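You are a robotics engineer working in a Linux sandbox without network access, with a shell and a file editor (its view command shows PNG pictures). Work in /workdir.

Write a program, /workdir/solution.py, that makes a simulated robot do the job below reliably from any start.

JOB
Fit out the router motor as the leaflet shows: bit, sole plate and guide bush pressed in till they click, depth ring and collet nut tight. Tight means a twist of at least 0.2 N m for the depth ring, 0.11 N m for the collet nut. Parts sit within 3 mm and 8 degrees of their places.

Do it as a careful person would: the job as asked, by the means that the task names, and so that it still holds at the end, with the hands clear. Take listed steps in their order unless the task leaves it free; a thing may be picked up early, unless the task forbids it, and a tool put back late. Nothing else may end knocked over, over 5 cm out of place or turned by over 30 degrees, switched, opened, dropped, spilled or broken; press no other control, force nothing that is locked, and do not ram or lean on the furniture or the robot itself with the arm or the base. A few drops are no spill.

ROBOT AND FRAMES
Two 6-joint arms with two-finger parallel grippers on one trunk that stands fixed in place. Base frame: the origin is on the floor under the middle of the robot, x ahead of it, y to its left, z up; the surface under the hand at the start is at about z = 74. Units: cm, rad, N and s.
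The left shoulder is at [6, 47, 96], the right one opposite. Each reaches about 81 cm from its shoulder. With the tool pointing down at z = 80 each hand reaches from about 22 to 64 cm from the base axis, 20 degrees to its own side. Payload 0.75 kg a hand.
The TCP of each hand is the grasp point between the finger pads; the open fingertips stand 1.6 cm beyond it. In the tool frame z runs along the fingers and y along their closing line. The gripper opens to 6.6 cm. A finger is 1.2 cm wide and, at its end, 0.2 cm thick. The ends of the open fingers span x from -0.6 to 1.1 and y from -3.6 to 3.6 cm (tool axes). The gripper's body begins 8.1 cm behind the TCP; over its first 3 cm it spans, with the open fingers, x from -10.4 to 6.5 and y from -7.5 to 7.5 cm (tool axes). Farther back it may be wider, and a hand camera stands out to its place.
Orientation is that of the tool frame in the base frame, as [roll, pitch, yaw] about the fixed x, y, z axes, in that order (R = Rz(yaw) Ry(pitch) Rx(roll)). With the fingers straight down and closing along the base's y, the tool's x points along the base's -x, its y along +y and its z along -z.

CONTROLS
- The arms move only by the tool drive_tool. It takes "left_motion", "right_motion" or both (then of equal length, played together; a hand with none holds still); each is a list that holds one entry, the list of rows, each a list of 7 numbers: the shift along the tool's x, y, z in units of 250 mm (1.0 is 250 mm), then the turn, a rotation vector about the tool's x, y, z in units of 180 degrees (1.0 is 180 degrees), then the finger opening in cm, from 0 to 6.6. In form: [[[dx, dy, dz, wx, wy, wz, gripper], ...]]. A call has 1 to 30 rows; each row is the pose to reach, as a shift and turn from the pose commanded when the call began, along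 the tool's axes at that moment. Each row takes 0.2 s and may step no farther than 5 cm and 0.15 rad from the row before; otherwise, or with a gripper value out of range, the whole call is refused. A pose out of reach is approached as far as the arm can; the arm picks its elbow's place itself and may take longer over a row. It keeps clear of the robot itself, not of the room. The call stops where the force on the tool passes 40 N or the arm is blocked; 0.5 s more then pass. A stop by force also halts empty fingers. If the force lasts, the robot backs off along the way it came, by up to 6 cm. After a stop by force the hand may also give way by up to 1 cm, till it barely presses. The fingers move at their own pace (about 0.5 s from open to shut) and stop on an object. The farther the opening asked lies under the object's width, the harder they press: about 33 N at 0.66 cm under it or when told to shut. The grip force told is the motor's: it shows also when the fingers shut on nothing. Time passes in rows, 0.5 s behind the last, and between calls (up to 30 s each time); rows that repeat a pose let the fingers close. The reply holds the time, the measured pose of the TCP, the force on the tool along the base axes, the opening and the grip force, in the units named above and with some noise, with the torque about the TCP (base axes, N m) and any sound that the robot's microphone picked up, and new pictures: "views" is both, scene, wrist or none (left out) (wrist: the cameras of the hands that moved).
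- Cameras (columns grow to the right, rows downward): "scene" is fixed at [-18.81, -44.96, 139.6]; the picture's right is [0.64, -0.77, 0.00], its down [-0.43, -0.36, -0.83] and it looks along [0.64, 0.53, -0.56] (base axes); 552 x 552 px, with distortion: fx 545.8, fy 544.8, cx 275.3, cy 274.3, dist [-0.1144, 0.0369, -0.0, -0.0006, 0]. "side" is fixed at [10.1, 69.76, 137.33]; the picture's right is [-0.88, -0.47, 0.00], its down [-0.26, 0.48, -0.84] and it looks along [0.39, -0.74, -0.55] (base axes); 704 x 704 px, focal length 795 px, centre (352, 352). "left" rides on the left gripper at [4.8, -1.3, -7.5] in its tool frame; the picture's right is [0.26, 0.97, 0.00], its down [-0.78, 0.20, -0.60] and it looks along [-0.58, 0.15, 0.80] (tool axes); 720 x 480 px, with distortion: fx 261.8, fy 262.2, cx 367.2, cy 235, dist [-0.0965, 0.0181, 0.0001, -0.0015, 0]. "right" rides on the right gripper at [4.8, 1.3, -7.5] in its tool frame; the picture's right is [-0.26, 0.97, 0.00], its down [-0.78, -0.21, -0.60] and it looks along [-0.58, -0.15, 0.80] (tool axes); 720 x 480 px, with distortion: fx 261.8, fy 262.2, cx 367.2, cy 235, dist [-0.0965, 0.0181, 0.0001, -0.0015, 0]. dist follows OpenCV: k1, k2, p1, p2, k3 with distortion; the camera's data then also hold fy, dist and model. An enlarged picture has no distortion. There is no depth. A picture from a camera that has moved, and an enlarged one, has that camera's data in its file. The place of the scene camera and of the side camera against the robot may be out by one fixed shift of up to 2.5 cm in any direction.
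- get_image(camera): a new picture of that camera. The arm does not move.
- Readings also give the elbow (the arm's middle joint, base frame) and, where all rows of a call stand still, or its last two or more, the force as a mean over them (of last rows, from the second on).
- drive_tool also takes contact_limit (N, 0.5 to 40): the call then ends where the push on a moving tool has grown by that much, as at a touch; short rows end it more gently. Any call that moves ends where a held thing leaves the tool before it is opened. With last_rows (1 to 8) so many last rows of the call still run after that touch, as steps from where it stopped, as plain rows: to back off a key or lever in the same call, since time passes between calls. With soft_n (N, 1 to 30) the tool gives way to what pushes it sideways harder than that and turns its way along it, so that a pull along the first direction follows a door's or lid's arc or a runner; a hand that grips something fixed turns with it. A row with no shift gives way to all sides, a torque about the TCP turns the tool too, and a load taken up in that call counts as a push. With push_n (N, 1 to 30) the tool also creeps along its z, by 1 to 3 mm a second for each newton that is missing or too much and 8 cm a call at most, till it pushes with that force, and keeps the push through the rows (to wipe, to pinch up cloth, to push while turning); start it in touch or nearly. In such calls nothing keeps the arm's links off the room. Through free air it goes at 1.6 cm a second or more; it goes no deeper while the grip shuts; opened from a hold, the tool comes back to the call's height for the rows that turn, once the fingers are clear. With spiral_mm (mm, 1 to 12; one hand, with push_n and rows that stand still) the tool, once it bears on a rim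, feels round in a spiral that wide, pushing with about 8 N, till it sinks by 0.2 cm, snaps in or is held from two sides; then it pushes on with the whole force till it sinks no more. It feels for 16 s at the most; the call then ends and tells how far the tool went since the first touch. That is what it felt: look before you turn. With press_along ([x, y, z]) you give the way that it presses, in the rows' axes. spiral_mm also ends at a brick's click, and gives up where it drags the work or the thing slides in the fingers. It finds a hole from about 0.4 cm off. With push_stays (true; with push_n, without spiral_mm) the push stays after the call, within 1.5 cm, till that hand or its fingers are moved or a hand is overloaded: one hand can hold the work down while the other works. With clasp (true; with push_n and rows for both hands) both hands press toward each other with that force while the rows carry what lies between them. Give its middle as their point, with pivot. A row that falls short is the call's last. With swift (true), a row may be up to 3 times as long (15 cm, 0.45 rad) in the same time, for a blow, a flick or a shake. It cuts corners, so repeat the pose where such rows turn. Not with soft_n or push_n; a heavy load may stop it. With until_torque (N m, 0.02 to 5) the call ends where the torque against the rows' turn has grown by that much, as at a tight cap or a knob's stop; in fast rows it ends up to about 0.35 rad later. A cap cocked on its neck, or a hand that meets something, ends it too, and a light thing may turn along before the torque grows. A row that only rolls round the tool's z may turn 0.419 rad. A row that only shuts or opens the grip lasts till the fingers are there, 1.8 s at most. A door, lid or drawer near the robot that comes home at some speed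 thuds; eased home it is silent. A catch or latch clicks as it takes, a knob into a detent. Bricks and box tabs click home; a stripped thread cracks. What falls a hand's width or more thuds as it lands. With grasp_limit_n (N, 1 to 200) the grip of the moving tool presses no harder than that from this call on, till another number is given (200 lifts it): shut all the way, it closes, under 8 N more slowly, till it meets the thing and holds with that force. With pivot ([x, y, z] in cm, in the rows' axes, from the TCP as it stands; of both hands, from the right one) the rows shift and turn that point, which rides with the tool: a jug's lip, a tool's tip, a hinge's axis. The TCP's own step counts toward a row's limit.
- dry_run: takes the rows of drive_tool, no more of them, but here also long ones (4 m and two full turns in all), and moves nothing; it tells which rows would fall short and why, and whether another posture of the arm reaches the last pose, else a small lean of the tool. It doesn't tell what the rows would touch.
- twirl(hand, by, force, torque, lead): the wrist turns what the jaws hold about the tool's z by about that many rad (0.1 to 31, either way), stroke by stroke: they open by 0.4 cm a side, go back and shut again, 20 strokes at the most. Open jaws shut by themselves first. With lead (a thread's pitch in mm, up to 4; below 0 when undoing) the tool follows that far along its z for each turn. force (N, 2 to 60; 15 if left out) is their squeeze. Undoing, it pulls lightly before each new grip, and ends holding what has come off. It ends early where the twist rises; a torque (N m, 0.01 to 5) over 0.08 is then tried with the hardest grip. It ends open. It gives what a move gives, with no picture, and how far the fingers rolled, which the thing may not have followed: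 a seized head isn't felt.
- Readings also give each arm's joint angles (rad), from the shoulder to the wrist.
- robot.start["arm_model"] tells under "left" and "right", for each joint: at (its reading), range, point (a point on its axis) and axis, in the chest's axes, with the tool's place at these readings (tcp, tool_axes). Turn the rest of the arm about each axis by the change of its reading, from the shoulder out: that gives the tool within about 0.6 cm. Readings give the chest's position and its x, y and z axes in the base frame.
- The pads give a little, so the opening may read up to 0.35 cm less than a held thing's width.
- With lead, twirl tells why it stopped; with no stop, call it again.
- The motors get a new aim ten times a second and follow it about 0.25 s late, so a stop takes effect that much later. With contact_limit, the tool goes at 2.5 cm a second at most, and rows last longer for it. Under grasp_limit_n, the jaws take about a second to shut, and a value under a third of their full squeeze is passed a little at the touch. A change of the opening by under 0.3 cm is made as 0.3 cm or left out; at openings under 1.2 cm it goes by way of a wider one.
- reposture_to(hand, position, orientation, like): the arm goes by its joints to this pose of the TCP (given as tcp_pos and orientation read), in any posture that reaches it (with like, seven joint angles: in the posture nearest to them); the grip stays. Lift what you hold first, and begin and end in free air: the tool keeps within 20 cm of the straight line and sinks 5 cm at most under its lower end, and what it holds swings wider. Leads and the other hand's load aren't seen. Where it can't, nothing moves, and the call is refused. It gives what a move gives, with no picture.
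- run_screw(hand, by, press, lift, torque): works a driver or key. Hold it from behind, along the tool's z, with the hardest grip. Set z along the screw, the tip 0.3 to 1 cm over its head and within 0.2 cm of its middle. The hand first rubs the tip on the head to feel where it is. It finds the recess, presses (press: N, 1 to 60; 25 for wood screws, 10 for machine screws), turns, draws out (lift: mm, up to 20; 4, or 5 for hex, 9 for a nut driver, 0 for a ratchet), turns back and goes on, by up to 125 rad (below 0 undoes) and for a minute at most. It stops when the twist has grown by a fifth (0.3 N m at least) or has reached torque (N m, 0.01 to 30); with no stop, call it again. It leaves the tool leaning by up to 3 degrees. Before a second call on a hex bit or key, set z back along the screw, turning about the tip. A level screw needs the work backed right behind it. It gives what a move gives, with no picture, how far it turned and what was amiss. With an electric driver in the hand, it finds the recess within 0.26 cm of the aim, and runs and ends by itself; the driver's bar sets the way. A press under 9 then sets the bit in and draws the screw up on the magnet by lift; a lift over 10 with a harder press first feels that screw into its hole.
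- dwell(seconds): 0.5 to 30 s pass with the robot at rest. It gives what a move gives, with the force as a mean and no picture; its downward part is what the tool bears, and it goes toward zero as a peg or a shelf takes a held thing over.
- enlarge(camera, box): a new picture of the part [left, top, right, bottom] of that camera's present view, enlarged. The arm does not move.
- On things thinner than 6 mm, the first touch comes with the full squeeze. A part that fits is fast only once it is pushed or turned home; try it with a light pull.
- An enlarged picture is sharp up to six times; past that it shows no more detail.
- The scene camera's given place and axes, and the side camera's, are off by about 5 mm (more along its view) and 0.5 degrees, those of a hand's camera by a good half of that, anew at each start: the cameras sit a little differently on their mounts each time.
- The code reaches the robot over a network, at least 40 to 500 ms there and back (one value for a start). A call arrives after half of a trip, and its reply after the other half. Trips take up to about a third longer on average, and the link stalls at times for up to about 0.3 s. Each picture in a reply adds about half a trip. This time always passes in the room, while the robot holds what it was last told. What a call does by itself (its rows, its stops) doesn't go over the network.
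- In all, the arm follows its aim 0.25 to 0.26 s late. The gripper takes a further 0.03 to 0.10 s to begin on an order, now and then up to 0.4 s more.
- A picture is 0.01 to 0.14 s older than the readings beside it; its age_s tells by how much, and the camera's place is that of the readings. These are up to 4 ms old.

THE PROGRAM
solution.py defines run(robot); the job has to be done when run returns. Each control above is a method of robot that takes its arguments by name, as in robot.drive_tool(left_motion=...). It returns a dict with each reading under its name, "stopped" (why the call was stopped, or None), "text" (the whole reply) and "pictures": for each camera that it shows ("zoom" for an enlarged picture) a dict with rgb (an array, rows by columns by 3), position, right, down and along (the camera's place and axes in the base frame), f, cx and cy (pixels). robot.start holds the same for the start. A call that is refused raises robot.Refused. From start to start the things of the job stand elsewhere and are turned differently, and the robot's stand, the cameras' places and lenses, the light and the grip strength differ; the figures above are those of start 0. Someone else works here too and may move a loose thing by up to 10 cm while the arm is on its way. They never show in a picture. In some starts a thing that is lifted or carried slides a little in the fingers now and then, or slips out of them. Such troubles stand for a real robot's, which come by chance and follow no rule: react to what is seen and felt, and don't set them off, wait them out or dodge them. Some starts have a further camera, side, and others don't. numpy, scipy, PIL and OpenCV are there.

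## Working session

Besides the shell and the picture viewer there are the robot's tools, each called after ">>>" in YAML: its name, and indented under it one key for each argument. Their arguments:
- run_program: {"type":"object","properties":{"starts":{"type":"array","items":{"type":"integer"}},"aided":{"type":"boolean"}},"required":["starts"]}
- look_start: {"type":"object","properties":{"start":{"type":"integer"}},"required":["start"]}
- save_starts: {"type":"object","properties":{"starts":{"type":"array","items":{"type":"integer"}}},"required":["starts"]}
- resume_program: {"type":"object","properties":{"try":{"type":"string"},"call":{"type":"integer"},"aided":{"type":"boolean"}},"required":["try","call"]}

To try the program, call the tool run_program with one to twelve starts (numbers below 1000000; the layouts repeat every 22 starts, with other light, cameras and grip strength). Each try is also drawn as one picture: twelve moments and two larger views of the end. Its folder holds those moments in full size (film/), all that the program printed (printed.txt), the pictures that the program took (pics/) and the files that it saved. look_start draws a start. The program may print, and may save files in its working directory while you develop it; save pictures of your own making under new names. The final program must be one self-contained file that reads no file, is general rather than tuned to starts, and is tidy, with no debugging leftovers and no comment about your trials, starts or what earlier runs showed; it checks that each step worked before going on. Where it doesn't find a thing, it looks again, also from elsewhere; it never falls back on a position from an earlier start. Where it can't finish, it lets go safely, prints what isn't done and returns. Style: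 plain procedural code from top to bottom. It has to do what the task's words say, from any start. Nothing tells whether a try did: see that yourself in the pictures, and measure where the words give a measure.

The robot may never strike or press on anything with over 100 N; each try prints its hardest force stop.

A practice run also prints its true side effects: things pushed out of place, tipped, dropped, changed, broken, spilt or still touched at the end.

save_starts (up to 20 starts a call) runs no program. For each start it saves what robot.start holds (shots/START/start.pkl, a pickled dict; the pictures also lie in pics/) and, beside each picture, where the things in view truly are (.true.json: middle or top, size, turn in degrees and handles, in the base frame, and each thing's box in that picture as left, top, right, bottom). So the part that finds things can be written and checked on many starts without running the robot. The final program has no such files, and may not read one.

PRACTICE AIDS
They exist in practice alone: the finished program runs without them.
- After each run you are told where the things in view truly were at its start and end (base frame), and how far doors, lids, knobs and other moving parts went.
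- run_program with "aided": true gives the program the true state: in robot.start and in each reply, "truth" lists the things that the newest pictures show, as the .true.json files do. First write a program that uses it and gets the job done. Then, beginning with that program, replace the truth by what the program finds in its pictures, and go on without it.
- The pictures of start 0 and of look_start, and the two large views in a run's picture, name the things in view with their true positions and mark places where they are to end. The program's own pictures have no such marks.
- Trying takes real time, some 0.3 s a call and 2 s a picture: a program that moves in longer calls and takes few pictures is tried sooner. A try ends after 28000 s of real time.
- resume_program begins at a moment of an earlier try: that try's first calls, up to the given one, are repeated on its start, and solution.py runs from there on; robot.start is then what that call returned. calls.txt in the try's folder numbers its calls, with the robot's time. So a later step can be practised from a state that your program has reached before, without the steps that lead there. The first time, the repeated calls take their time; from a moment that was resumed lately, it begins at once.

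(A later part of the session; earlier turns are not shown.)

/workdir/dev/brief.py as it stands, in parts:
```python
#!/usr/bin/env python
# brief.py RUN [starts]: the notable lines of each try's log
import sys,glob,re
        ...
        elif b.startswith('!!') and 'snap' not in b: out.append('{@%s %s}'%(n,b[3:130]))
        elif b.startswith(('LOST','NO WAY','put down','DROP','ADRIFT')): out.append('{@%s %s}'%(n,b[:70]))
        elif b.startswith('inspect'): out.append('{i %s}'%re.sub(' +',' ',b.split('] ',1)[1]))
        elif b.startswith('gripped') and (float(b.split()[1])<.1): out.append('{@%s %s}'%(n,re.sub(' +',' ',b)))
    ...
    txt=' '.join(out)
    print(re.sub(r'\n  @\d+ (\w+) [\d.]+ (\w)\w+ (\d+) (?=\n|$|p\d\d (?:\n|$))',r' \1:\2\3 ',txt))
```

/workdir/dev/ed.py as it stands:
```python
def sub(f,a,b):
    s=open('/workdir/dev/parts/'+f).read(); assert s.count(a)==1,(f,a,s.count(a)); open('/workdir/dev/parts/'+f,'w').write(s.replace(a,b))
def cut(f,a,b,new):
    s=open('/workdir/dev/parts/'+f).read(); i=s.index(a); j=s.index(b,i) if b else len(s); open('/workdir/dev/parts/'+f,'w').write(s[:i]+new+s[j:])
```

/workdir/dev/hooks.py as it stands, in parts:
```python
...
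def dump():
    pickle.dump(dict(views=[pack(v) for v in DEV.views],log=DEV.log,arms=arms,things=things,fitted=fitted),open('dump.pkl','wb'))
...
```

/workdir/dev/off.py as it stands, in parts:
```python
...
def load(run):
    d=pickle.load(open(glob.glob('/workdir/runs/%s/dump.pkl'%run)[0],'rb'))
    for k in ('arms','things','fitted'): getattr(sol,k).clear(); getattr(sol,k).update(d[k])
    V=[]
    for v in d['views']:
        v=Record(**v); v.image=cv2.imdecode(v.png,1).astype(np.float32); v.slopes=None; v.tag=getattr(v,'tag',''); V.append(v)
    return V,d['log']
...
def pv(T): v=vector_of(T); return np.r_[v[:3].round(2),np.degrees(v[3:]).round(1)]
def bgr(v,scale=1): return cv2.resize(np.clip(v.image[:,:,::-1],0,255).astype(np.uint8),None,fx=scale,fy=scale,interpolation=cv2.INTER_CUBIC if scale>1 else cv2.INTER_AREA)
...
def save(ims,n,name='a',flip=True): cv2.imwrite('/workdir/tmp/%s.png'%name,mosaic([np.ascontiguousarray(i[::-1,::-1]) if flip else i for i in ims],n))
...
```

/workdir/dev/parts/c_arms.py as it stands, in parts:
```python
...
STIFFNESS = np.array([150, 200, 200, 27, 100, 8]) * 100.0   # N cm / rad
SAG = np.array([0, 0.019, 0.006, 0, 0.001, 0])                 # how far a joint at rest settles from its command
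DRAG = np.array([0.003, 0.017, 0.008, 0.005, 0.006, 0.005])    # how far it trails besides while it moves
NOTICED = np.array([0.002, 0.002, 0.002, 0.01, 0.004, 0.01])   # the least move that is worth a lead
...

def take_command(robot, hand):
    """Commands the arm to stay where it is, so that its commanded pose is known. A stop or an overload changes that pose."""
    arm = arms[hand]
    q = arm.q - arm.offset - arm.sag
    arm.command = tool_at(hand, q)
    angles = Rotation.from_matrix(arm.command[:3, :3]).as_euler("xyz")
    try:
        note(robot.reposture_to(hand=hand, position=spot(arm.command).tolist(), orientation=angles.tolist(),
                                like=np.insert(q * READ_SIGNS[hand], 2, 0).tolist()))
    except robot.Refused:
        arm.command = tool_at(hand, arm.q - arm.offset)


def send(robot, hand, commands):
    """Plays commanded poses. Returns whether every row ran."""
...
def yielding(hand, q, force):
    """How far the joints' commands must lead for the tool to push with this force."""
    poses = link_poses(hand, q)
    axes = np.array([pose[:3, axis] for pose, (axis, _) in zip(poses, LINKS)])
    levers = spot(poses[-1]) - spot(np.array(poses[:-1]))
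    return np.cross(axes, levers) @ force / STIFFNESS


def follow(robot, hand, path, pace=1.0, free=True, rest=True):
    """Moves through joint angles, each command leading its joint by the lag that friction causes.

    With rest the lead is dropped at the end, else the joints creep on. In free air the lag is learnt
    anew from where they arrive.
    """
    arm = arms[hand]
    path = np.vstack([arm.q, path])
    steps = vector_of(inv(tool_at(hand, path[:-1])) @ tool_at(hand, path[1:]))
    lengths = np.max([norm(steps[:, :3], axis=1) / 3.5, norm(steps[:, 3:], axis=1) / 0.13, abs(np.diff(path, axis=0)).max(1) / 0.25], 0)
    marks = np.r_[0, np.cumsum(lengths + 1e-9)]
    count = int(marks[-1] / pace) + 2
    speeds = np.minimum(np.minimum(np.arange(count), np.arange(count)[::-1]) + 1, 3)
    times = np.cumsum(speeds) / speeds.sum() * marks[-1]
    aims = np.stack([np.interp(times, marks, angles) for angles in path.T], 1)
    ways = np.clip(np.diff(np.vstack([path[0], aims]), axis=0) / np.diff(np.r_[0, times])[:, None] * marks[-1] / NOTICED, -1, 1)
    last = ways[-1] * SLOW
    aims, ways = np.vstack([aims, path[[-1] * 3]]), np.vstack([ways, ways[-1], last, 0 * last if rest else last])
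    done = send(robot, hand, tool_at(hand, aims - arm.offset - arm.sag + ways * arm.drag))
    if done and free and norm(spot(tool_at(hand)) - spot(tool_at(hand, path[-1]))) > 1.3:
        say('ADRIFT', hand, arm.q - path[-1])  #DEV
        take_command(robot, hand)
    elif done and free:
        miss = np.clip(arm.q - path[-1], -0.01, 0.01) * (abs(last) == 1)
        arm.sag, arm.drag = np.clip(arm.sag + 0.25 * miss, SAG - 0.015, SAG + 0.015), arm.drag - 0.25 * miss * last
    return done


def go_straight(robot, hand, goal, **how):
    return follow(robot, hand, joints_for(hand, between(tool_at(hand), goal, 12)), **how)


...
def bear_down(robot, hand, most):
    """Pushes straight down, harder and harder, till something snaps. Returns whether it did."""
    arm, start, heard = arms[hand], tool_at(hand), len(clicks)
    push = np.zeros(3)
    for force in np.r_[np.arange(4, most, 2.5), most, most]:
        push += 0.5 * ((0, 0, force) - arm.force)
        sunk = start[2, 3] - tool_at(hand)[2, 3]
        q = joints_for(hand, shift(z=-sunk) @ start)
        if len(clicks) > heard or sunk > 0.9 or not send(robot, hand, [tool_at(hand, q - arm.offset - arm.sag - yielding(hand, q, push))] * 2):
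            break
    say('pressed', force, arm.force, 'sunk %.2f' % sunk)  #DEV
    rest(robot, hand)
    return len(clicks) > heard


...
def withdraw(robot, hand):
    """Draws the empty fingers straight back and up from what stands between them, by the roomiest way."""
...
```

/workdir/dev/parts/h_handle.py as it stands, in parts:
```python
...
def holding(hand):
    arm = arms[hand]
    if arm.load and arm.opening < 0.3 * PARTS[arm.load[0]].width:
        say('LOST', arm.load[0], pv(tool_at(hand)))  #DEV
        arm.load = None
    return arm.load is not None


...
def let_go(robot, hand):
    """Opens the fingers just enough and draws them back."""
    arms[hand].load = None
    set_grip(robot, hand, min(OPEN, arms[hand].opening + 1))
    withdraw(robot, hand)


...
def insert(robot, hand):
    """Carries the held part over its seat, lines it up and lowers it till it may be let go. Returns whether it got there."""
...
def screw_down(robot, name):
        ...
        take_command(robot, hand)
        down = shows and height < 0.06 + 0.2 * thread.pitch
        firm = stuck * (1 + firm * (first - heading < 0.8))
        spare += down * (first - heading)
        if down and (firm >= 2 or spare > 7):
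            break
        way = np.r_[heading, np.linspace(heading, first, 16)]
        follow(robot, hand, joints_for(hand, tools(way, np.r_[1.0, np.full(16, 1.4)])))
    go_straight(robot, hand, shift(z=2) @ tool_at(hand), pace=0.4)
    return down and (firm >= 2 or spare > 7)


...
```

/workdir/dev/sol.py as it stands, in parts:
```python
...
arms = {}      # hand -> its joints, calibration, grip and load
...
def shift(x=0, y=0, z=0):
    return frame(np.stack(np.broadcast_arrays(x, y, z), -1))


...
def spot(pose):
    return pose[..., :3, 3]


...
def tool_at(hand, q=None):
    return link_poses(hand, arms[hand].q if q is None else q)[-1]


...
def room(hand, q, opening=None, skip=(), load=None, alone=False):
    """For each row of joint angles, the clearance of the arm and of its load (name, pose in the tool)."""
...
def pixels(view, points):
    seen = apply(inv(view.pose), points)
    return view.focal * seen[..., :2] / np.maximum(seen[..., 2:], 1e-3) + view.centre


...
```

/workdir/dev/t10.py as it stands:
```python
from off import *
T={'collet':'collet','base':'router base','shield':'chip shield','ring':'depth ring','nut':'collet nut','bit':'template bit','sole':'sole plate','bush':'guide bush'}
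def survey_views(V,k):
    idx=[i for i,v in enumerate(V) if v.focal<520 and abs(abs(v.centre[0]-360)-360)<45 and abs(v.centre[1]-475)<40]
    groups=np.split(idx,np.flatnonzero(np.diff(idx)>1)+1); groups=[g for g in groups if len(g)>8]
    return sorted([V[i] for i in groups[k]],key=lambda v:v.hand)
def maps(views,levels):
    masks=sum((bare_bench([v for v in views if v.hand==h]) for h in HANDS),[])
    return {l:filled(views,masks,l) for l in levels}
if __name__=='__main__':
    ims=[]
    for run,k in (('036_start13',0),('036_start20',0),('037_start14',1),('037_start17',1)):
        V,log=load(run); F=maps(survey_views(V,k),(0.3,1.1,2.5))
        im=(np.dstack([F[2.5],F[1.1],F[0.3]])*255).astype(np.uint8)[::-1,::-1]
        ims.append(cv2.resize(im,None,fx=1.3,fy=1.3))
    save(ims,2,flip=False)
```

```bash
cd /workdir/dev; python - <<'E'
s=open('brief.py').read()
s=s.replace("out.append('{i %s}'%re.sub(' +',' ',b.split('] ',1)[1]))","v=b.split('] ',1)[1].replace('[',' ').replace(']','').split(); out.append('{i %s %s}'%(v[0],','.join('%.0f'%float(x) for x in v[1:4])))")
s=s.replace("out.append('{@%s %s}'%(n,b[:70]))","out.append('{@%s %s}'%(n,re.sub(' +',' ',b)[:42]))")
s=s.replace("    print(re.sub(","    txt=re.sub(r'(0\\.[01] ){3,}','~ ',txt); lines=txt.split('\\n'); txt='\\n'.join(lines if len(lines)<17 else lines[:14]+['...']+lines[-2:])\n    print(re.sub(")
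open('brief.py','w').write(s)
E
python brief.py 040 | cut -c1-330
```

```text
== 44 0 The router is fitted out. [1202 t=1671] end, real 1164 s

  @73 SURVEY 
  @73 ring 0.6 left 50 {@92 DROP ring [ 31.94 2.42 77.77 8.2 23.5 -108} {i 0.80 32,3,74} 
  @139 SURVEY 
  @139 ring 0.6 right 50 0.2 0.2 0.1 0.1 0.2 0.2 1.1 1.5 {@344 ADRIFT right [-0.001 0.025 0.002 -0.001 0.} 
  @345 collet 1.2 right 35 {@392 load 0.76 slip [-0.12, 0.04, -0.05, 0.7, 4.6, -0.0]} 
  @395 nut 0.7 left 55 {@413 ADRIFT left [ 0.001 0.028 0.002 -0.013 0.0} {@416 DROP nut [ 32.78 -13.32 78.17 0.6 2.9 -90.} {i 0.75 32,-13,75} 
  @464 SURVEY 
  @464 nut 0.7 right 75 0.1 0.1 0.2 0.1 0.2 0.2 0.2 0.1 0.1 0.5 0.5 
  @702 bit 0.0 right 35 {@720 load 0.79 slip [0.47, -0.05, -0.17, -0.0, -3.9, -0.0]} {@721 DROP bit [ 47.87 -15.26 84.07 -2.5 0.4 10.} {@722 drive_tool ['heard: thud']} {i 0.55 46,-18,76} {i 0.30 48,24,74} {i 0.60 46,-18,76} {i 0.41 44,31,74} {i 0.34 46,0,89} 
  @784 SURVEY  bit:r75 p16  base:l50 
  @933 shield 0.1 right 35 {@956 load 0.68 slip [0.09, -0.35, 0.16, 0.4, -0.1, -0.8]} {@974 short 0.61} {@990 short 0.74} {@1002 short 0.81} {@1016 short 0.76}  sole:l40 p25 
  @1116 bush 1.2 right 35 p26
== 45 1 The router is fitted out. [1204 t=2039] end, real 1275 s

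  @73 SURVEY 
  @73 ring 0.6 left 45 {@89 ADRIFT left [-0.001 0.022 -0.004 0.005 0.0} {@92 DROP ring [ 39.96 -6.47 82.58 0.4 10.3 -73} {i 0.80 41,-7,74} 
  @139 SURVEY 
  @139 ring 0.6 left 40 {@156 ADRIFT left [ 0. 0.022 0.002 -0.007 0.001 } ~ 0.5 0.9 1.4 
  @353 collet 1.1 left 50 {@395 short 0.48} {@397 load 0.81 slip [-0.04, 0.05, 0.01, -0.0, 3.2, -0.0]} {@418 load 0.81 slip [-0.28, -0.08, -0.07, -2.6, 10.5, 0.2]} 
  @421 nut 0.7 right 50 {@439 ADRIFT right [ 0. 0.033 -0.007 -0.021 0.00} {@442 DROP nut [30.85 13.05 77.55 0.2 3.1 91.2 ]} {i 0.75 31,13,74} 
  @489 SURVEY 
  @489 nut 0.7 right 50 {@506 ADRIFT right [-0. 0.025 0.004 0.001 -0.004} ~ 0.2 0.4 0.4 
  @737 bit 0.0 right 55 {@753 ADRIFT right [-0. 0.029 0.001 -0.006 0.005} {@755 load 0.79 slip [0.56, 0.02, -0.06, -0.9, -5.0, -0.1]} {@757 DROP bit [ 49.39 -11.66 82.32 4.2 -0.1 97.} {@803 ADRIFT right [ 0.001 0.022 0.003 0.001 -0.} {i 0.65 62,-25,74} 
  @805 SURVEY 
  @805 bit 8.2 right 120 via bench {@825 ADRIFT right [ 0. 0.026 -0.006 -0.002 0.00} {@827 load 0.72 slip [-0.14, 0.03, 0.07, 1.1, 2.8, 0.0]} {@827 put down at [ 34.8 -18. 74.13 0. 88.5 0. ]} 
  @853 bit 0.0 right 75 {@875 load 0.66 slip [-0.64, 0.15, -0.14, 0.1, 1.8, -0.0]} p19 
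  @936 base 0.8 left 35 {@960 load 0.76 slip [0.07, 0.04, -0.46, 0.5, -0.5, -0.3]} 
... sole:l45 p26 
  @1121 bush 0.9 right 50 {@1138 ADRIFT right [ 0. 0.016 0.009 0.005 -0.002} p22
== 46 2 Not done: bit, base, shield, sole, bush [1335 t=2515] end, real 1662 s

  @74 SURVEY 
  @74 ring 0.6 left 45 {@76 look 0.14} {i 0.77 44,12,74} 
  @119 SURVEY 
  @119 ring 0.6 left 45 {@137 DROP ring [ 43.87 12.24 88.37 0.6 1.5 -109} {@138 drive_tool ['heard: thud']} {i 0.77 44,12,74} 
  @184 SURVEY 
  @184 ring 0.6 left 45 0.1 0.2 0.2 0.1 0.2 0.2 0.7 0.9 {@389 ADRIFT right [-0. 0.03 -0.007 -0.007 0.003} 
  @390 collet 1.1 left 50 {@435 load 0.79 slip [-0.16, -0.02, -0.06, -1.0, 7.1, -0.0]} 
  @438 nut 0.6 right 45 {@457 ADRIFT right [-0.001 0.023 0.003 -0.005 -0} {@460 DROP nut [ 45.75 -15.45 78.49 1.6 2.6 100.} {i 0.74 45,-18,75} 
  @507 SURVEY 
  @507 nut 3.8 right 120 via bench {@517 drive_tool ['stopped in row 6 (right hand): the held thing left the tool; the commanded pose is now the measured one']} {i 0.74 46,-19,75} 
  @562 SURVEY 
  @562 nut 0.7 right 75 {@578 load 0.77 slip [0.04, 0.2, 0.05, -0.7, -3.6, 0.0]} {@582 load 0.81 slip [-0.18, -0.03, -0.07, 0.8, 4.0, -0.0]} ~ 0.4 0.6 
  @812 bit 0.0 right 35 {@834 load 0.83 slip [0.43, -0.26, -0.01, -0.1, -4.5, 0.0]} {@835 DROP bit [ 40.93 -17.85 82.54 -2.9 0.6 1.6} {i 0.54 48,-19,74} {i 0.55 47,34,74} {i 0.30 78,29,74} {@890 ADRIFT left [ 0. 0.022 0.002 0.002 -0. 0.0} {i 0.11 74,29,74} {i 0.31 50,-0,89} 
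...
  @1333 SURVEY 
  @1333 bit False
== 47 3 The router is fitted out. [1184 t=1665] end, real 1123 s

  @74 SURVEY 
  @74 ring 0.6 left 45 {@90 DROP ring [48.45 16.42 82.36 7.2 7.9 -5. ]} {i 0.78 49,16,74} 
  @137 SURVEY 
  @137 ring 0.6 left 45 ~ 1.0 1.1 {@354 ADRIFT right [-0. 0.027 0.003 -0.003 -0.00} 
  @355 collet 1.3 right 35 {@356 ADRIFT right [ 0.001 0.023 0.005 -0.005 -0} {@393 short 0.47} {@396 ADRIFT right [ 0.001 0.021 0.002 -0.001 -0} {@399 load 0.80 slip [-0.06, -0.0, -0.08, 0.6, 3.9, -0.0]} 
  @406 nut 0.6 right 50 {@423 ADRIFT right [ 0.001 0.023 0. 0.001 -0.007} {@426 DROP nut [ 63.31 -34.94 78.82 1. 2.6 50.5 } {@471 ADRIFT right [-0. 0.026 -0.002 -0.002 0.00} {i 0.76 63,-38,75} 
  @473 SURVEY 
  @473 nut 0.7 right 75 ~ 0.5 0.4 
  @744 bit 0.0 right 35 {@762 load 0.76 slip [0.34, -0.15, -0.0, 0.2, -2.3, 0.0]} {@763 DROP bit [ 47.64 -16.13 82.77 0.1 6.3 64. } {i 0.73 58,-8,74} 
  @807 SURVEY 
  @807 bit 1.5 right 60 {@872 load 0.71 slip [0.23, 0.01, 0.05, -1.0, -3.1, -0.0]} p12  base:l55 
  @962 shield 0.5 right 30 {@979 load 0.73 slip [0.18, -0.37, 0.52, -4.8, 1.5, 0.1]} {@983 load 0.80 slip [0.01, 0.08, -0.34, 3.9, -1.1, 0.1]}  sole:l40 p25 
  @1092 bush 1.0 right 35 p24
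== 48 4 Not done: bit, base, shield, sole, bush [1395 t=2380] end, real 1695 s

  @73 SURVEY 
  @73 ring 0.6 right 40 {@89 ADRIFT right [ 0. 0.024 -0.002 -0.007 0.00} {@92 DROP ring [31.81 13.57 85.53 -0.3 2.1 90.7} {@93 drive_tool ['heard: thud']} {i 0.32 32,9,74} {i 0.36 20,4,74} {i 0.34 32,6,74} {i 0.36 20,22,74} {i 0.47 43,-2,91} {i 0.81 30,8,74} 
  @160 SURVEY 
  @160 ring 0.6 right 35 {@177 ADRIFT right [-0. 0.025 -0.004 -0.007 0.00} ~ {i 0.74 32,-4,74} 
  @380 SURVEY  collet:r40 
  @422 nut 0.7 right 35 {@441 DROP nut [ 33.08 -14.42 79.87 0.8 -1.8 100} {i 0.77 33,-15,74} 
  @487 SURVEY 
  @487 nut 0.7 right 35 {@504 drive_tool ['stopped in row 9 (right hand): the held thing left the tool; the commanded pose is now the measured one']} {i 0.72 32,-8,76} 
  @548 SURVEY 
  @548 nut 3.6 right 135 via bench {@564 put down at [ 35.45 -15.05 75.16 46.7 80.9} 
  @581 nut 0.6 right 75 ~ 0.2 0.4 0.4 
  @825 bit 0.0 right 35 {@846 DROP bit [ 46.07 -16.35 83.93 -0.2 -2.7 1.} {i 0.57 45,35,74} {i 0.37 65,24,74} {i 0.58 45,26,74} {i 0.38 43,-26,76} {i 0.45 44,-1,89} 
...
  @1394 SURVEY 
  @1394 bit False
== 49 5 The router is fitted out. [1159 t=1695] end, real 1134 s

  @72 SURVEY 
  @72 ring 0.7 left 35 {@89 DROP ring [ 36.13 35.32 87.5 -0.3 -0.4 -80} {@90 drive_tool ['heard: thud']} {i 0.80 36,35,74} 
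  @136 SURVEY 
  @136 ring 0.9 left 35 ~ 0.2 0.1 0.7 1.2 {@340 ADRIFT left [-0.002 0.026 -0.003 -0.004 0.}  collet:l45 
  @388 nut 0.7 right 45 {@410 DROP nut [ 49.3 -32.86 79.75 -1.7 0.8 -50.} {i 0.74 49,-33,74} 
  @457 SURVEY 
  @457 nut 0.7 right 45 ~ 0.3 0.3 0.3 {@724 ADRIFT left [ 0. 0.017 0.012 -0.004 -0.003} 
  @725 bit 0.0 right 50 {@743 load 0.78 slip [0.42, 0.03, -0.03, 0.0, -1.8, 0.0]} {@744 DROP bit [ 43.7 -13.36 82.14 -2.1 3.7 -25.} {i 0.58 57,-17,74} {i 0.38 47,-22,76} {i 0.28 45,-12,76} {i 0.39 47,-7,76} {i 0.29 52,6,89} 
  @809 SURVEY 
  @809 bit 0.0 right 75 {@833 load 0.65 slip [-0.52, 0.01, -0.12, 0.4, 3.2, -0.0]} p14  base:l50 
  @950 shield 0.6 right 50 {@972 load 0.82 slip [0.02, -0.52, 0.21, -1.6, 0.2, -1.1]}  sole:l50 p18 
  @1066 bush 1.0 left 40 p21
== 50 6 The router is fitted out. [1267 t=1773] end, real 1246 s

  @73 SURVEY 
  @73 ring 0.7 left 35 {@92 DROP ring [ 42.66 17.75 84.63 -0.2 0.7 -89} {@93 drive_tool ['heard: thud']} {i 0.75 42,17,74} 
  @139 SURVEY 
  @139 ring 0.7 left 35 ~ 0.6 1.1 {@352 ADRIFT right [ 0. 0.025 -0.002 -0. 0.001 -} 
  @353 collet 1.1 left 40 {@354 drive_tool ['stopped in row 5 (right hand): the force on the tool passed its limit at 40 N (the readings are from after the sto} 
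  @407 nut 0.9 right 35 {@427 DROP nut [ 34.59 -23.48 79.07 0.4 3.8 97.3} {i 0.79 35,-23,74} 
  @474 SURVEY 
  @474 nut 0.8 right 35 ~ 0.2 ~ 0.4 0.3 
  @712 bit 0.0 right 35 {@729 load 0.80 slip [0.41, -0.0, -0.13, -0.8, -4.0, 0.0]} {@730 DROP bit [ 46.69 -15.78 83.69 -2.6 -0.8 4.} {i 0.42 25,-7,74} {i 0.44 25,-13,74} {i 0.41 48,-28,76} {i 0.41 24,-15,74} {i 0.40 50,-1,89} 
  @796 SURVEY 
  @796 bit False {i 0.69 46,-13,74} 
  @838 SURVEY 
  @838 bit None {i 0.77 47,-15,74} 
... sole:l45 p26 
  @1184 bush 1.2 right 35 p23
== 51 7 Not done: bit, base, shield, sole, bush [1086 t=1760] end, real 1306 s

  @73 SURVEY 
  @73 ring 0.6 left 40 {@92 DROP ring [ 59.59 25.52 86.02 -1.1 1.6 -80} {@93 drive_tool ['heard: thud']} {i 0.73 60,25,74} 
  @139 SURVEY 
  @139 ring 0.6 left 50 ~ 0.3 0.7 0.7 
  @343 collet 1.3 right 55 {@361 ADRIFT right [-0.001 0.023 0.005 -0.001 -0} 
  @387 nut 0.7 left 55 {@405 DROP nut [ 45.6 -7.99 79.87 1.4 2.3 -30. ]} {i 0.79 46,-8,74} 
  @453 SURVEY 
  @453 nut 0.7 left 55 {@471 ADRIFT left [ 0.001 0.026 0. 0.012 -0.002 } ~ 0.2 0.4 0.3 
  @699 bit 0.1 right 65 {@716 ADRIFT right [ 0.001 0.03 -0.003 0.005 -0.} {@718 load 0.81 slip [0.52, -0.02, -0.03, -0.9, -4.5, -0.1]} {@719 DROP bit [ 54.39 -11.32 80.18 -5. -1.2 -13} {i 0.77 71,-10,74} 
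  @764 SURVEY 
  @764 bit None {i 0.78 71,-10,74} 
  @804 SURVEY 
  @804 bit None {i 0.77 71,-10,74} 
...
  @1084 SURVEY 
  @1084 bit None
== 53 9 Not done: bit, base, shield, sole, bush [1273 t=2367] end, real 1638 s

  @73 SURVEY 
  @73 ring 0.6 left 35 {@90 DROP ring [32.36 17.51 87.11 -0.1 -0.3 0.4} {@91 drive_tool ['heard: thud']} {i 0.78 32,18,74} 
  @137 SURVEY 
  @137 ring 0.7 left 35 ~ 1.3 1.1  collet:r35 
  @376 nut 0.7 left 40 {@395 DROP nut [ 31.87 2.56 80.29 0. 0.6 -90.3 ]} {i 0.70 32,2,74} 
  @443 SURVEY 
  @443 nut 0.7 left 40 0.1 0.1 0.2 ~ 0.2 0.4 0.3 
  @699 bit 0.0 right 35 {@718 DROP bit [ 42.44 -17.35 80.72 1.6 9.5 67.9} {i 0.33 20,-7,74} {i 0.35 20,0,74} {i 0.41 44,-27,76} {i 0.47 20,13,74} {i 0.33 42,-1,89} 
  @784 SURVEY 
  @784 bit False {i 0.38 44,-27,76} {i 0.44 60,52,74} {i 0.36 45,-14,76} {i 0.46 20,7,74} {i 0.29 42,-3,89} 
  @843 SURVEY 
  @843 bit False {i 0.39 44,-27,76} {i 0.42 20,1,74} {i 0.34 21,-23,74} {i 0.35 45,-14,76} {i 0.33 42,-1,89} 
...
  @1272 SURVEY 
  @1272 bit False
== 54 10 The router is fitted out. [1267 t=2164] end, real 1378 s

  @73 SURVEY 
  @73 ring 0.6 left 35 {@75 look 0.30} {i 0.76 35,17,74} 
  @118 SURVEY 
  @118 ring 0.6 left 35 {@135 DROP ring [ 39.15 16.52 81.07 8.4 7. -10.1} {i 0.76 40,16,74} 
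  @182 SURVEY 
  @182 ring 0.6 left 35 0.1 0.2 ~ 1.1 0.5  collet:l40 
  @451 nut 0.7 left 45 {@473 DROP nut [ 50.32 15.73 81.26 0.3 0.7 -110.} {i 0.77 50,16,74} 
  @520 SURVEY 
  @520 nut 0.7 left 45 ~ 0.4 0.4 
  @793 bit 0.0 right 50 {@809 load 0.76 slip [0.4, 0.17, 0.05, 0.0, -2.5, 0.0]} {@811 DROP bit [ 49.61 -19.51 81.54 -0.1 6.5 96.} {i 0.60 51,-20,76} {i 0.47 54,-15,76} {i 0.42 49,-21,76} {i 0.42 49,-29,76} {i 0.36 52,2,89} 
  @875 SURVEY 
  @875 bit 10.2 right 105 via bench {@893 put down at [ 34.8 -22. 74.46 0. 88.5 0. ]} 
... sole:l45 p21 
  @1194 bush 1.0 right 45 p25
== 56 12 Not done: bit, base, shield, sole, bush [1361 t=2082] end, real 1535 s

  @73 SURVEY 
  @73 ring 0.6 left 45 {@91 DROP ring [48.33 11.03 86.48 1.6 -0.2 20.6} {i 0.77 46,11,74} 
  @138 SURVEY 
  @138 ring 1.4 left 30 0.2 ~ 0.2 1.3 0.6 
  @372 collet 1.3 right 55 {@392 ADRIFT right [ 0. 0.023 0.001 0.009 0. -0.} 
  @426 nut 0.6 left 50 {@447 DROP nut [46.06 5.26 80.8 0.3 0.4 0.5 ]} {i 0.78 46,5,74} 
  @495 SURVEY 
  @495 nut 0.6 left 50 ~ 0.3 0.4 0.4 0.4 
  @810 bit 0.1 right 60 {@827 ADRIFT right [-0. 0.023 0.001 0.01 0.002 -} {@829 load 0.77 slip [0.42, 0.06, 0.08, 0.4, -4.2, -0.0]} {@830 DROP bit [ 54.01 -16.72 80.62 -2.3 3.5 -21} {i 0.46 62,-11,74} {@878 ADRIFT right [-0.003 0.023 -0. -0.004 -0.0} {i 0.46 57,-8,74} {i 0.43 56,-18,76} {i 0.52 57,-17,77} {i 0.38 56,4,89} 
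  @893 SURVEY 
  @893 bit False {i 0.43 57,-22,76} {i 0.40 51,-11,76} {i 0.24 56,-20,74} {i 0.40 57,-14,76} {i 0.36 55,4,89} 
  @951 SURVEY 
  @951 bit False {i 0.49 61,-10,74} {i 0.37 53,-22,76} {i 0.42 58,-24,76} {i 0.38 58,-21,76} {i 0.37 56,4,89} 
...
  @1360 SURVEY 
  @1360 bit False
== 59 15 Not done: bit, base, shield, sole, bush [1198 t=2036] end, real 1448 s

  @74 SURVEY 
  @74 ring 0.7 left 35 {@76 look 0.29} {i 0.75 38,32,74} 
  @119 SURVEY 
  @119 ring 0.8 left 35 {@135 DROP ring [37.78 31.72 88.75 0.6 0. 40.1 ]} {@136 drive_tool ['heard: thud']} {i 0.76 38,32,74} 
  @182 SURVEY 
  @182 ring 0.8 left 35 ~ 0.4 1.0 0.9  collet:l40 
  @449 nut 0.7 left 40 {@468 DROP nut [ 50.01 25.43 81.25 -0.6 -0.5 -80} {i 0.77 50,25,74} 
  @515 SURVEY 
  @515 nut 0.7 left 40 ~ 0.2 0.4 0.3 
  @770 bit 0.0 right 45 {@790 load 0.83 slip [0.49, -0.12, -0.1, -1.8, -4.8, 0.0]} {@792 DROP bit [ 41.55 -10.23 80.41 -1.8 6. 90.4} {i 0.73 45,-11,74} 
  @840 SURVEY 
  @840 bit None {i 0.53 43,-7,74} {i 0.70 45,-11,74} 
...
  @1196 SURVEY 
  @1196 bit None
```

```bash
cd /workdir/dev; sed -n '/checkpoint ring$/,+3p' ../runs/040_start50/log.txt | cut -c1-250; python - <<'E'
from off import *
V,log=load('040_start50')
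for l in log:
    if l['kind']=='send' and 343<l['call']<357:
        h=l['hand']; d=(1000*(l['q']-l['cmd'][-1])).round()
        print(l['call'],h,len(l['cmd']),'t %.1f %.1f'%(l['t0'],l['t']),'q0',l['q0'].round(2),'q',l['q'].round(2),'q-cmd',d,pv(tool_at(h,l['q']+arms[h].offset))[:3],l['force'],l['opening'])
        if l['call'] in (354,355):
            s=pickle.load(open('/workdir/runs/040_start50/state_ring.pkl','rb')); keep={k:dict(getattr(sol,k)) for k in ('things','fitted')}
            for k in ('arms','things','fitted'): getattr(sol,k).clear(); getattr(sol,k).update(s[k])
            Q=l['cmd']+arms[h].offset+arms[h].sag; print(spot(tool_at(h,Q))[:9].round(1).tolist(),room(h,Q)[:9].round(1), room(h,(l['q']+arms[h].offset)[None]))
E
```

```text
[353 t=505] checkpoint ring
[353 t=505] PLAN collet ('1.1', 'left', 'tilt 40', '')
[354 t=507] !! drive_tool ['stopped in row 5 (right hand): the force on the tool passed its limit at 40 N (the readings are from after the stop); the commanded pose is now the measured one']
[358 t=514] look 0.72 [ 0.06 -0.03  0.18 -0.    0.    0.  ]
344 right 1 t 493.3 494.2 q0 [ 0.64  0.96  0.89  0.75  1.15 -1.52] q [ 0.64  0.96  0.89  0.75  1.15 -1.52] q-cmd [-3.  8.  6. -6.  7.  1.] [47.32 -1.24 84.37] [-3.5 -2.2  0.1] 6.61
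345 right 1 t 494.2 495.0 q0 [ 0.64  0.96  0.89  0.75  1.15 -1.52] q [ 0.64  0.97  0.89  0.75  1.15 -1.52] q-cmd [ 0. 17.  2. -1.  6.  0.] [47.33 -1.21 84.44] [-6.5 -5.1 -0.2] 6.61
346 right 3 t 495.0 496.4 q0 [ 0.64  0.97  0.89  0.75  1.15 -1.52] q [ 0.64  0.97  0.89  0.75  1.15 -1.52] q-cmd [ 0. 18.  1. -1.  6.  1.] [47.34 -1.2  84.44] [-0.2  0.4  2.8] 5.71
347 right 6 t 496.4 498.2 q0 [ 0.64  0.97  0.89  0.75  1.15 -1.52] q [ 0.64  0.88  1.05  0.78  0.99 -1.46] q-cmd [-3. 29. -4.  5. 10. -3.] [47.39 -1.21 84.47] [5.5 3.1 4.1] 5.71
348 right 6 t 498.2 500.0 q0 [ 0.64  0.88  1.05  0.78  0.99 -1.46] q [ 0.67  0.82  1.18  0.79  0.83 -1.4 ] q-cmd [  2.  29.  -1.   2.  -0. -35.] [47.33 -1.03 84.37] [7.  4.7 3.8] 5.74
349 right 1 t 500.0 500.8 q0 [ 0.67  0.82  1.18  0.79  0.83 -1.4 ] q [ 0.67  0.82  1.18  0.79  0.83 -1.41] q-cmd [-0. 16.  8.  0.  2. -1.] [47.33 -1.04 84.37] [2.5 1.3 0.4] 5.74
350 right 3 t 500.8 502.0 q0 [ 0.67  0.82  1.18  0.79  0.83 -1.41] q [ 0.67  0.82  1.18  0.79  0.83 -1.41] q-cmd [-1. 16.  7.  0.  2. -6.] [47.35 -1.05 84.36] [1.1 0.8 0.1] 6.61
352 right 6 t 502.8 504.6 q0 [ 0.67  0.82  1.18  0.79  0.83 -1.41] q [ 0.67  0.82  1.16  0.76  0.86 -1.38] q-cmd [ 0. 40.  6. -0.  2. -5.] [47.16 -1.15 84.92] [ 4.1  3.8 -0.5] 6.61
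355 right 18 t 505.4 508.2 q0 [ 0.67  0.82  1.16  0.76  0.86 -1.38] q [ 0.66  0.79  1.15  0.68  0.92 -1.25] q-cmd [  139.  1282.  -902.   694.  -319. -1388.] [47.13 -2.46 86.07] [-1.   0.5  0.6] 6.61
[[47.3, -1.1, 86.9], [47.3, -1.1, 89.3], [46.8, -3.1, 91.9], [46.1, -5.8, 94.3], [45.3, -8.6, 96.6], [44.2, -11.5, 98.6], [43.1, -14.5, 100.4], [41.7, -17.6, 101.9], [40.3, -20.8, 103.2]] [0.8 0.8 1.8 3.2 6.  9.  9.  9.  9. ] [0.402]
356 left 3 t 508.2 509.7 q0 [-0.5  -0.5   2.06 -0.03  1.29 -0.19] q [-0.5  -0.5   2.06 -0.03  1.29 -0.19] q-cmd [-2.  8.  1. -1.  6. -3.] [ 29.76  34.06 106.5 ] [-0.5 -0.1 -0.4] 2.8
```

```bash
cd /workdir/dev; cat > t15.py <<'E'
from off import *
import glob
R=[]
for d in sorted(glob.glob('/workdir/runs/%s_start*'%sys.argv[1])):
    if d.endswith('34'): continue
    log=pickle.load(open(d+'/dump.pkl','rb'))['log']
    for l in log:
        if l['kind']=='send' and len(l['cmd'])>4 and abs(l['force']).max()<9:
            c=l['cmd']; lead=c[-2,1]-c[-1,1]
            if abs(lead)>0.002: R.append([np.sign(lead),abs(lead),len(c),l['q'][1]-c[-1,1],c[-4,1]-c[-5,1],l['q'][1],int(d[-2:]),l['hand']=='left'])
R=np.array(R)
for sg in (-1,1):
    for lo,hi in ((5,6),(7,9),(10,99)):
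        r=R[(R[:,0]==sg)&(R[:,2]>=lo)&(R[:,2]<=hi)]
        print(sg,lo,hi,len(r),'lead',np.percentile(r[:,1],[5,50,95])*1000,'q-cmd',np.percentile(r[:,3],[1,10,50,90,99])*1000)
for s in np.unique(R[:,6]):
    for h in (0,1):
        r=R[(R[:,6]==s)&(R[:,7]==h)]; print(int(s),h,[ (round(1000*np.median(x[:,1])),np.percentile(1000*x[:,3],[10,50,90]).round().tolist()) for x in (r[(r[:,0]==-1)&(r[:,2]<8)],r[(r[:,0]==-1)&(r[:,2]>=8)],r[(r[:,0]==1)&(r[:,2]<8)],r[(r[:,0]==1)&(r[:,2]>=8)]) if len(x)]) if s<38 else 0
E
python t15.py 038
```

```text
-1 5 6 74 lead [ 6.367 14.426 19.892] q-cmd [16.925 20.425 28.051 36.895 41.964]
-1 7 9 185 lead [ 9.182 14.092 19.259] q-cmd [ 2.58   9.139 23.428 37.806 43.334]
-1 10 99 372 lead [ 9.658 15.064 20.185] q-cmd [-7.404  2.727 14.908 33.238 41.633]
1 5 6 270 lead [ 8.612 15.012 20.838] q-cmd [ 8.036 12.496 19.193 25.665 29.83 ]
1 7 9 87 lead [10.52  13.695 18.816] q-cmd [ 4.335  9.934 16.981 24.791 30.238]
1 10 99 607 lead [ 8.163 14.293 20.129] q-cmd [ 5.327 12.241 18.585 25.202 31.837]
30 0 [(12, [29.0, 36.0, 43.0]), (14, [4.0, 13.0, 32.0]), (12, [14.0, 17.0, 26.0]), (13, [13.0, 18.0, 26.0])]
30 1 [(14, [18.0, 22.0, 27.0]), (16, [-7.0, 10.0, 21.0]), (14, [4.0, 10.0, 19.0]), (14, [5.0, 13.0, 21.0])]
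33 0 [(10, [17.0, 24.0, 34.0]), (14, [-1.0, 11.0, 22.0]), (14, [14.0, 15.0, 20.0]), (9, [10.0, 15.0, 19.0])]
33 1 [(15, [26.0, 31.0, 43.0]), (18, [4.0, 16.0, 35.0]), (17, [19.0, 20.0, 23.0]), (17, [14.0, 19.0, 25.0])]
35 0 [(11, [24.0, 31.0, 41.0]), (13, [7.0, 14.0, 38.0]), (10, [13.0, 15.0, 21.0]), (13, [14.0, 18.0, 23.0])]
35 1 [(16, [31.0, 36.0, 37.0]), (18, [3.0, 18.0, 31.0]), (16, [18.0, 25.0, 30.0]), (16, [16.0, 24.0, 30.0])]
36 0 [(16, [23.0, 33.0, 36.0]), (16, [3.0, 15.0, 30.0]), (16, [15.0, 19.0, 24.0]), (14, [15.0, 19.0, 25.0])]
36 1 [(15, [19.0, 28.0, 39.0]), (16, [3.0, 14.0, 32.0]), (15, [14.0, 19.0, 24.0]), (15, [15.0, 21.0, 27.0])]
37 0 [(8, [31.0, 33.0, 35.0]), (13, [4.0, 13.0, 28.0]), (12, [14.0, 17.0, 19.0]), (12, [10.0, 16.0, 21.0])]
37 1 [(16, [22.0, 29.0, 36.0]), (15, [8.0, 13.0, 30.0]), (16, [17.0, 22.0, 27.0]), (16, [15.0, 22.0, 26.0])]
```

```bash
cd /workdir/dev; cat > t15.py <<'E'
from off import *
import glob
R=[]
for d in sorted(glob.glob('/workdir/runs/038_start*')+glob.glob('/workdir/runs/040_start*')):
    if d.endswith('34'): continue
    log=pickle.load(open(d+'/dump.pkl','rb'))['log']
    for l in log:
        if l['kind']=='send' and len(l['cmd'])>4 and abs(l['force']).max()<9:
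            c=l['cmd']; q=l['q']; m=(np.sin(q[1]+.2)*30.6+np.sin(q[1]+q[2])*15)/45
            for j in (1,2):
                lead=c[-2,j]-c[-1,j]
                if abs(lead)>0.002: R.append([j,np.sign(lead),abs(lead),len(c),q[j]-c[-2,j],m,abs(c[-4,j]-c[-5,j]),abs(q[j]-l['q0'][j]),int(d[-2:])*2+(l['hand']=='left'),q[j]-c[-1,j]])
R=np.array(R); pickle.dump(R,open('/tmp/R.pkl','wb'))
for j in (1,2):
  for sg in (-1,1):
    for lo,hi in ((-1,.3),(.3,.55),(.55,.75),(.75,.85),(.85,2)):
        o=''
        for a,b in ((0,.04),(.04,.12),(.12,9)):
            r=R[(R[:,0]==j)&(R[:,1]==sg)&(R[:,5]>=lo)&(R[:,5]<hi)&(R[:,7]>=a)&(R[:,7]<b)]
            o+=' | %4d %s'%(len(r),(np.percentile(r[:,4],[10,50,90])*1000).round() if len(r) else '')
        print(j,sg,lo,hi,o)
E
python t15.py
```

```text
1 -1 -1 0.3  |    0  |    0  |  500 [17. 21. 26.]
1 -1 0.3 0.55  |    8 [27. 33. 36.] |   15 [30. 33. 36.] |  636 [25. 29. 34.]
1 -1 0.55 0.75  |   99 [31. 39. 45.] |  280 [35. 39. 45.] |  147 [33. 39. 44.]
1 -1 0.75 0.85  |  105 [33. 45. 50.] |  162 [43. 47. 52.] |   90 [40. 47. 51.]
1 -1 0.85 2  |   78 [37. 48. 54.] |   63 [44. 50. 56.] |   29 [38. 48. 53.]
1 1 -1 0.3  |    0  |    0  |    3 [-11.  -6.  -1.]
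1 1 0.3 0.55  |   12 [ 1.  2. 11.] |   42 [-4.  0.  4.] |  238 [-2.  1.  5.]
1 1 0.55 0.75  |  127 [1. 5. 9.] |  346 [0. 4. 7.] |  582 [0. 4. 7.]
1 1 0.75 0.85  |  148 [ 2.  6. 11.] |  140 [1. 5. 8.] |  256 [1. 5. 9.]
1 1 0.85 2  |  373 [ 3.  7. 11.] |  109 [ 3.  6. 12.] |  260 [ 2.  6. 11.]
2 -1 -1 0.3  |    1 [10. 10. 10.] |    6 [ 9. 14. 17.] |    7 [ 8. 12. 19.]
2 -1 0.3 0.55  |   64 [ 7. 10. 14.] |   43 [ 9. 14. 18.] |  176 [ 9. 13. 18.]
2 -1 0.55 0.75  |  257 [ 7. 11. 16.] |  115 [ 8. 13. 18.] |  604 [ 7. 12. 17.]
2 -1 0.75 0.85  |  137 [ 7. 12. 19.] |  129 [ 8. 14. 23.] |  278 [ 6. 14. 21.]
2 -1 0.85 2  |  260 [ 7. 12. 18.] |  148 [ 4. 12. 21.] |  272 [ 4. 12. 20.]
2 1 -1 0.3  |    6 [-5. -1.  2.] |    8 [-3. -1.  1.] |  457 [-5. -1.  4.]
2 1 0.3 0.55  |   14 [-2.  0.  4.] |   28 [-3.  1.  4.] |  604 [-4. -1.  3.]
2 1 0.55 0.75  |   75 [-4. -0.  6.] |  148 [-5.  0.  7.] |  356 [-4. -0.  6.]
2 1 0.75 0.85  |  109 [-4.  1.  8.] |   76 [-4.  1.  6.] |  144 [-4.  1.  7.]
2 1 0.85 2  |   64 [-7.  0.  6.] |   54 [-6.  0.  7.] |   77 [-4.  1.  9.]
```

```bash
cd /workdir/dev; cat > /tmp/e.py <<'E'
import sys; sys.path.insert(0,'/workdir/dev')
from ed import *
sub('c_arms.py','SAG = np.array([0, 0.019, 0.006, 0, 0.001, 0]) ','SAG = np.array([0, 0.021, 0.006, 0, 0.001, 0]) ')
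sub('c_arms.py','DRAG = np.array([0.003, 0.017, 0.008,','DRAG = np.array([0.003, 0.018, 0.007,')
sub('c_arms.py','''def take_command(robot, hand):''','''def command_for(hand, q, ways=0):
    """The joint angles to command for q, at rest or moving these ways. The shoulder lags the more, the farther the arm is out."""
    arm = arms[hand]
    lags = np.zeros(q.shape) + arm.sag - ways * arm.drag
    lags[..., 1] *= 0.3 + 0.73 * np.sin(q[..., 1] + 0.2) + 0.36 * np.sin(q[..., 1] + q[..., 2])
    return q - arm.offset - lags


def take_command(robot, hand):''')
sub('c_arms.py','    q = arm.q - arm.offset - arm.sag\n','    q = command_for(hand, arm.q)\n')
sub('c_arms.py','tool_at(hand, aims - arm.offset - arm.sag + ways * arm.drag))','tool_at(hand, command_for(hand, aims, ways)))')
sub('c_arms.py','''    arm = arms[hand]
    return send(robot, hand, [tool_at(hand, arm.q - arm.offset - arm.sag)])''','''    return send(robot, hand, [tool_at(hand, command_for(hand, arms[hand].q))])''')
sub('c_arms.py','tool_at(hand, q - arm.offset - arm.sag - yielding(hand, q, push))','tool_at(hand, command_for(hand, q) - yielding(hand, q, push))')
sub('c_arms.py','norm(spot(tool_at(hand)) - spot(tool_at(hand, path[-1]))) > 1.3:','abs(arm.q - path[-1]).max() > 0.04:')
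sub('h_handle.py','''    go_straight(robot, hand, shift(z=2) @ tool_at(hand), pace=0.4)
    return down''','''    withdraw(robot, hand)
    return down''')
E
python /tmp/e.py; python build.py; cat > t16.py <<'E'
from t10 import *
BITS={46:(47.9,-16.6,74.5),48:None,53:(50,-18.6,74.5),56:(58.9,-10.4,75.7),51:(68.3,-10.1,74.5),59:(43.7,-8,74.5)}
if __name__=='__main__':
  ims=[]
  for s,c in BITS.items():
    V,log=load('040_start%d'%s); views=survey_views(V,-1)
    if c is None:
        best=views[len(views)//2+2],views[len(views)//2+3]
        ims+=[cv2.resize(bgr(v),(300,300)) for v in best]; continue
    c=np.array(c,float); vs=sorted([v for v in views if (abs(pixels(v,c)-(360,240))<(330,210)).all()],key=lambda v:norm(spot(v.pose)-c))
    for v in (vs[0],vs[-1]):
        x,y=pixels(v,c); im=cv2.getRectSubPix(bgr(v),(200,200),(float(x),float(y))); im=cv2.resize(im[::-1,::-1].copy(),(300,300)); cv2.putText(im,str(s),(3,14),0,0.5,(255,255,255)); ims.append(im)
  save(ims,4,flip=False)
E
python t16.py; tail -5 ../runs/040_start48/calls.txt; ls ../runs/040_start48/film
```

```text
Shell command timed out.
Tool interaction exceeded 880.0 seconds.
```

View /workdir/tmp/a.png

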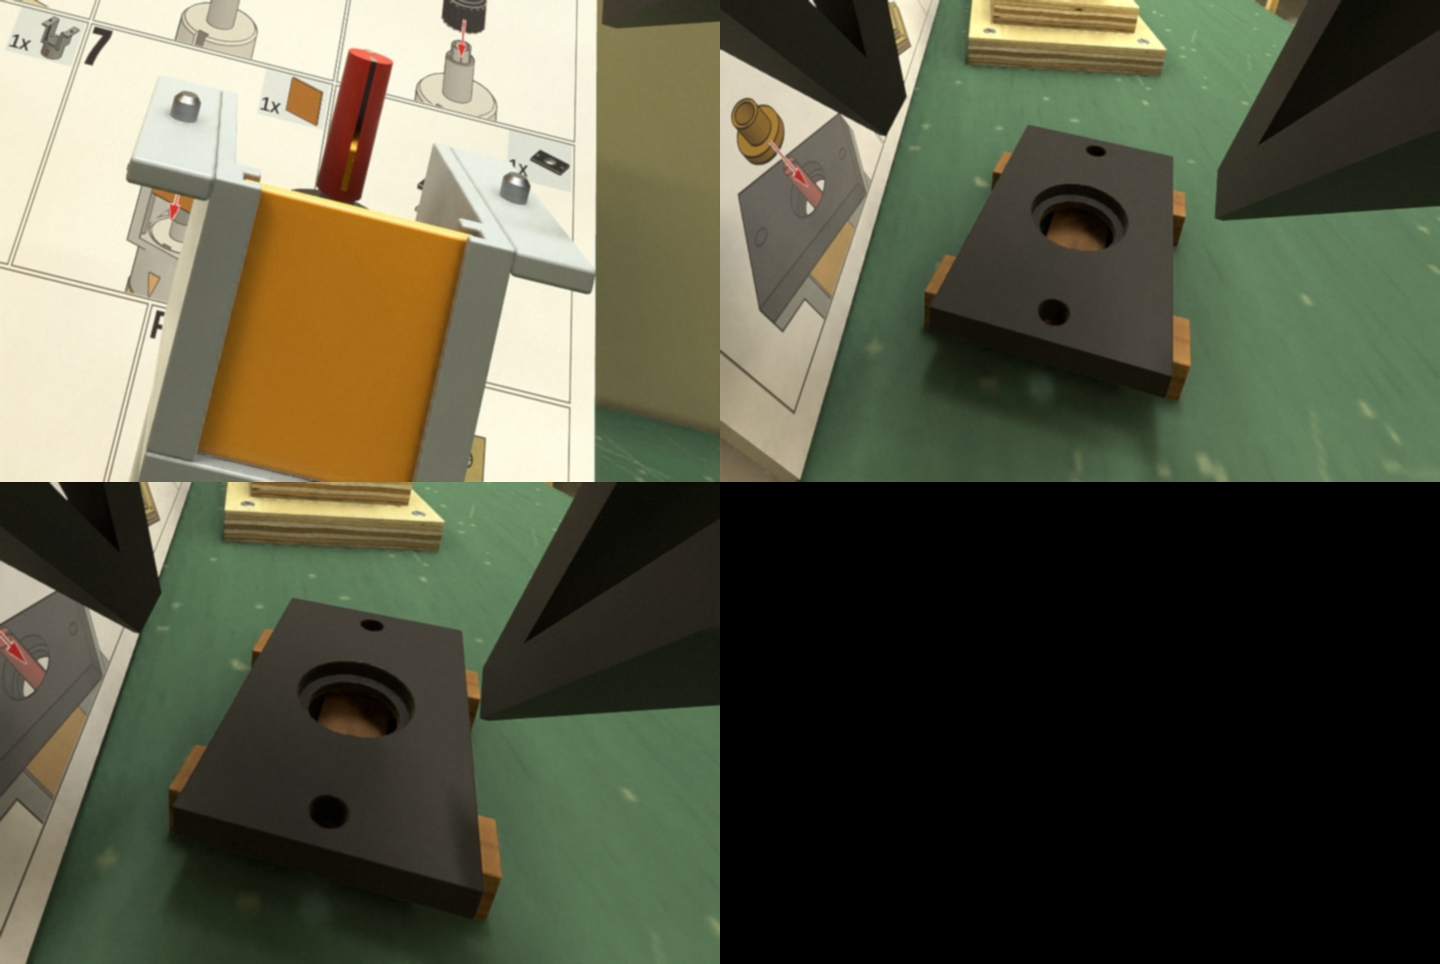

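```bash

```

```text
(no output)
```

```bash
free -m; df -h /workdir | tail -1; ps aux --sort=-%mem | head -4 | cut -c1-150; cd /workdir/dev; grep -c command_for parts/c_arms.py sol.py; grep -n "withdraw(robot, hand)" parts/h_handle.py; ls -la ../runs/040_start46/dump.pkl; du -sh ../runs
```

```text
               total        used        free      shared  buff/cache   available
Mem:            3984         272        3793          13          85        3712
Swap:              0           0           0
/dev/vda        252G  8.1G   74G  10% /
USER       PID %CPU %MEM    VSZ   RSS TTY      STAT START   TIME COMMAND
root         1  0.5  0.3  66844 12632 ?        S<Ll Dec26   1:43 /process_api --firecracker-init --addr 0.0.0.0:2024 --max-ws-buffer-size 32768 --bloc
agent     7165  0.0  0.1   5392  4288 ?        Ss   03:39   0:00 bash /dev/fd/3
parts/c_arms.py:5
sol.py:5
48:    withdraw(robot, hand)
72:            withdraw(robot, hand)
268:    withdraw(robot, hand)
-rw-r--r-- 1 agent agent 43767317 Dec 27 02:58 ../runs/040_start46/dump.pkl
6.5G	../runs
```

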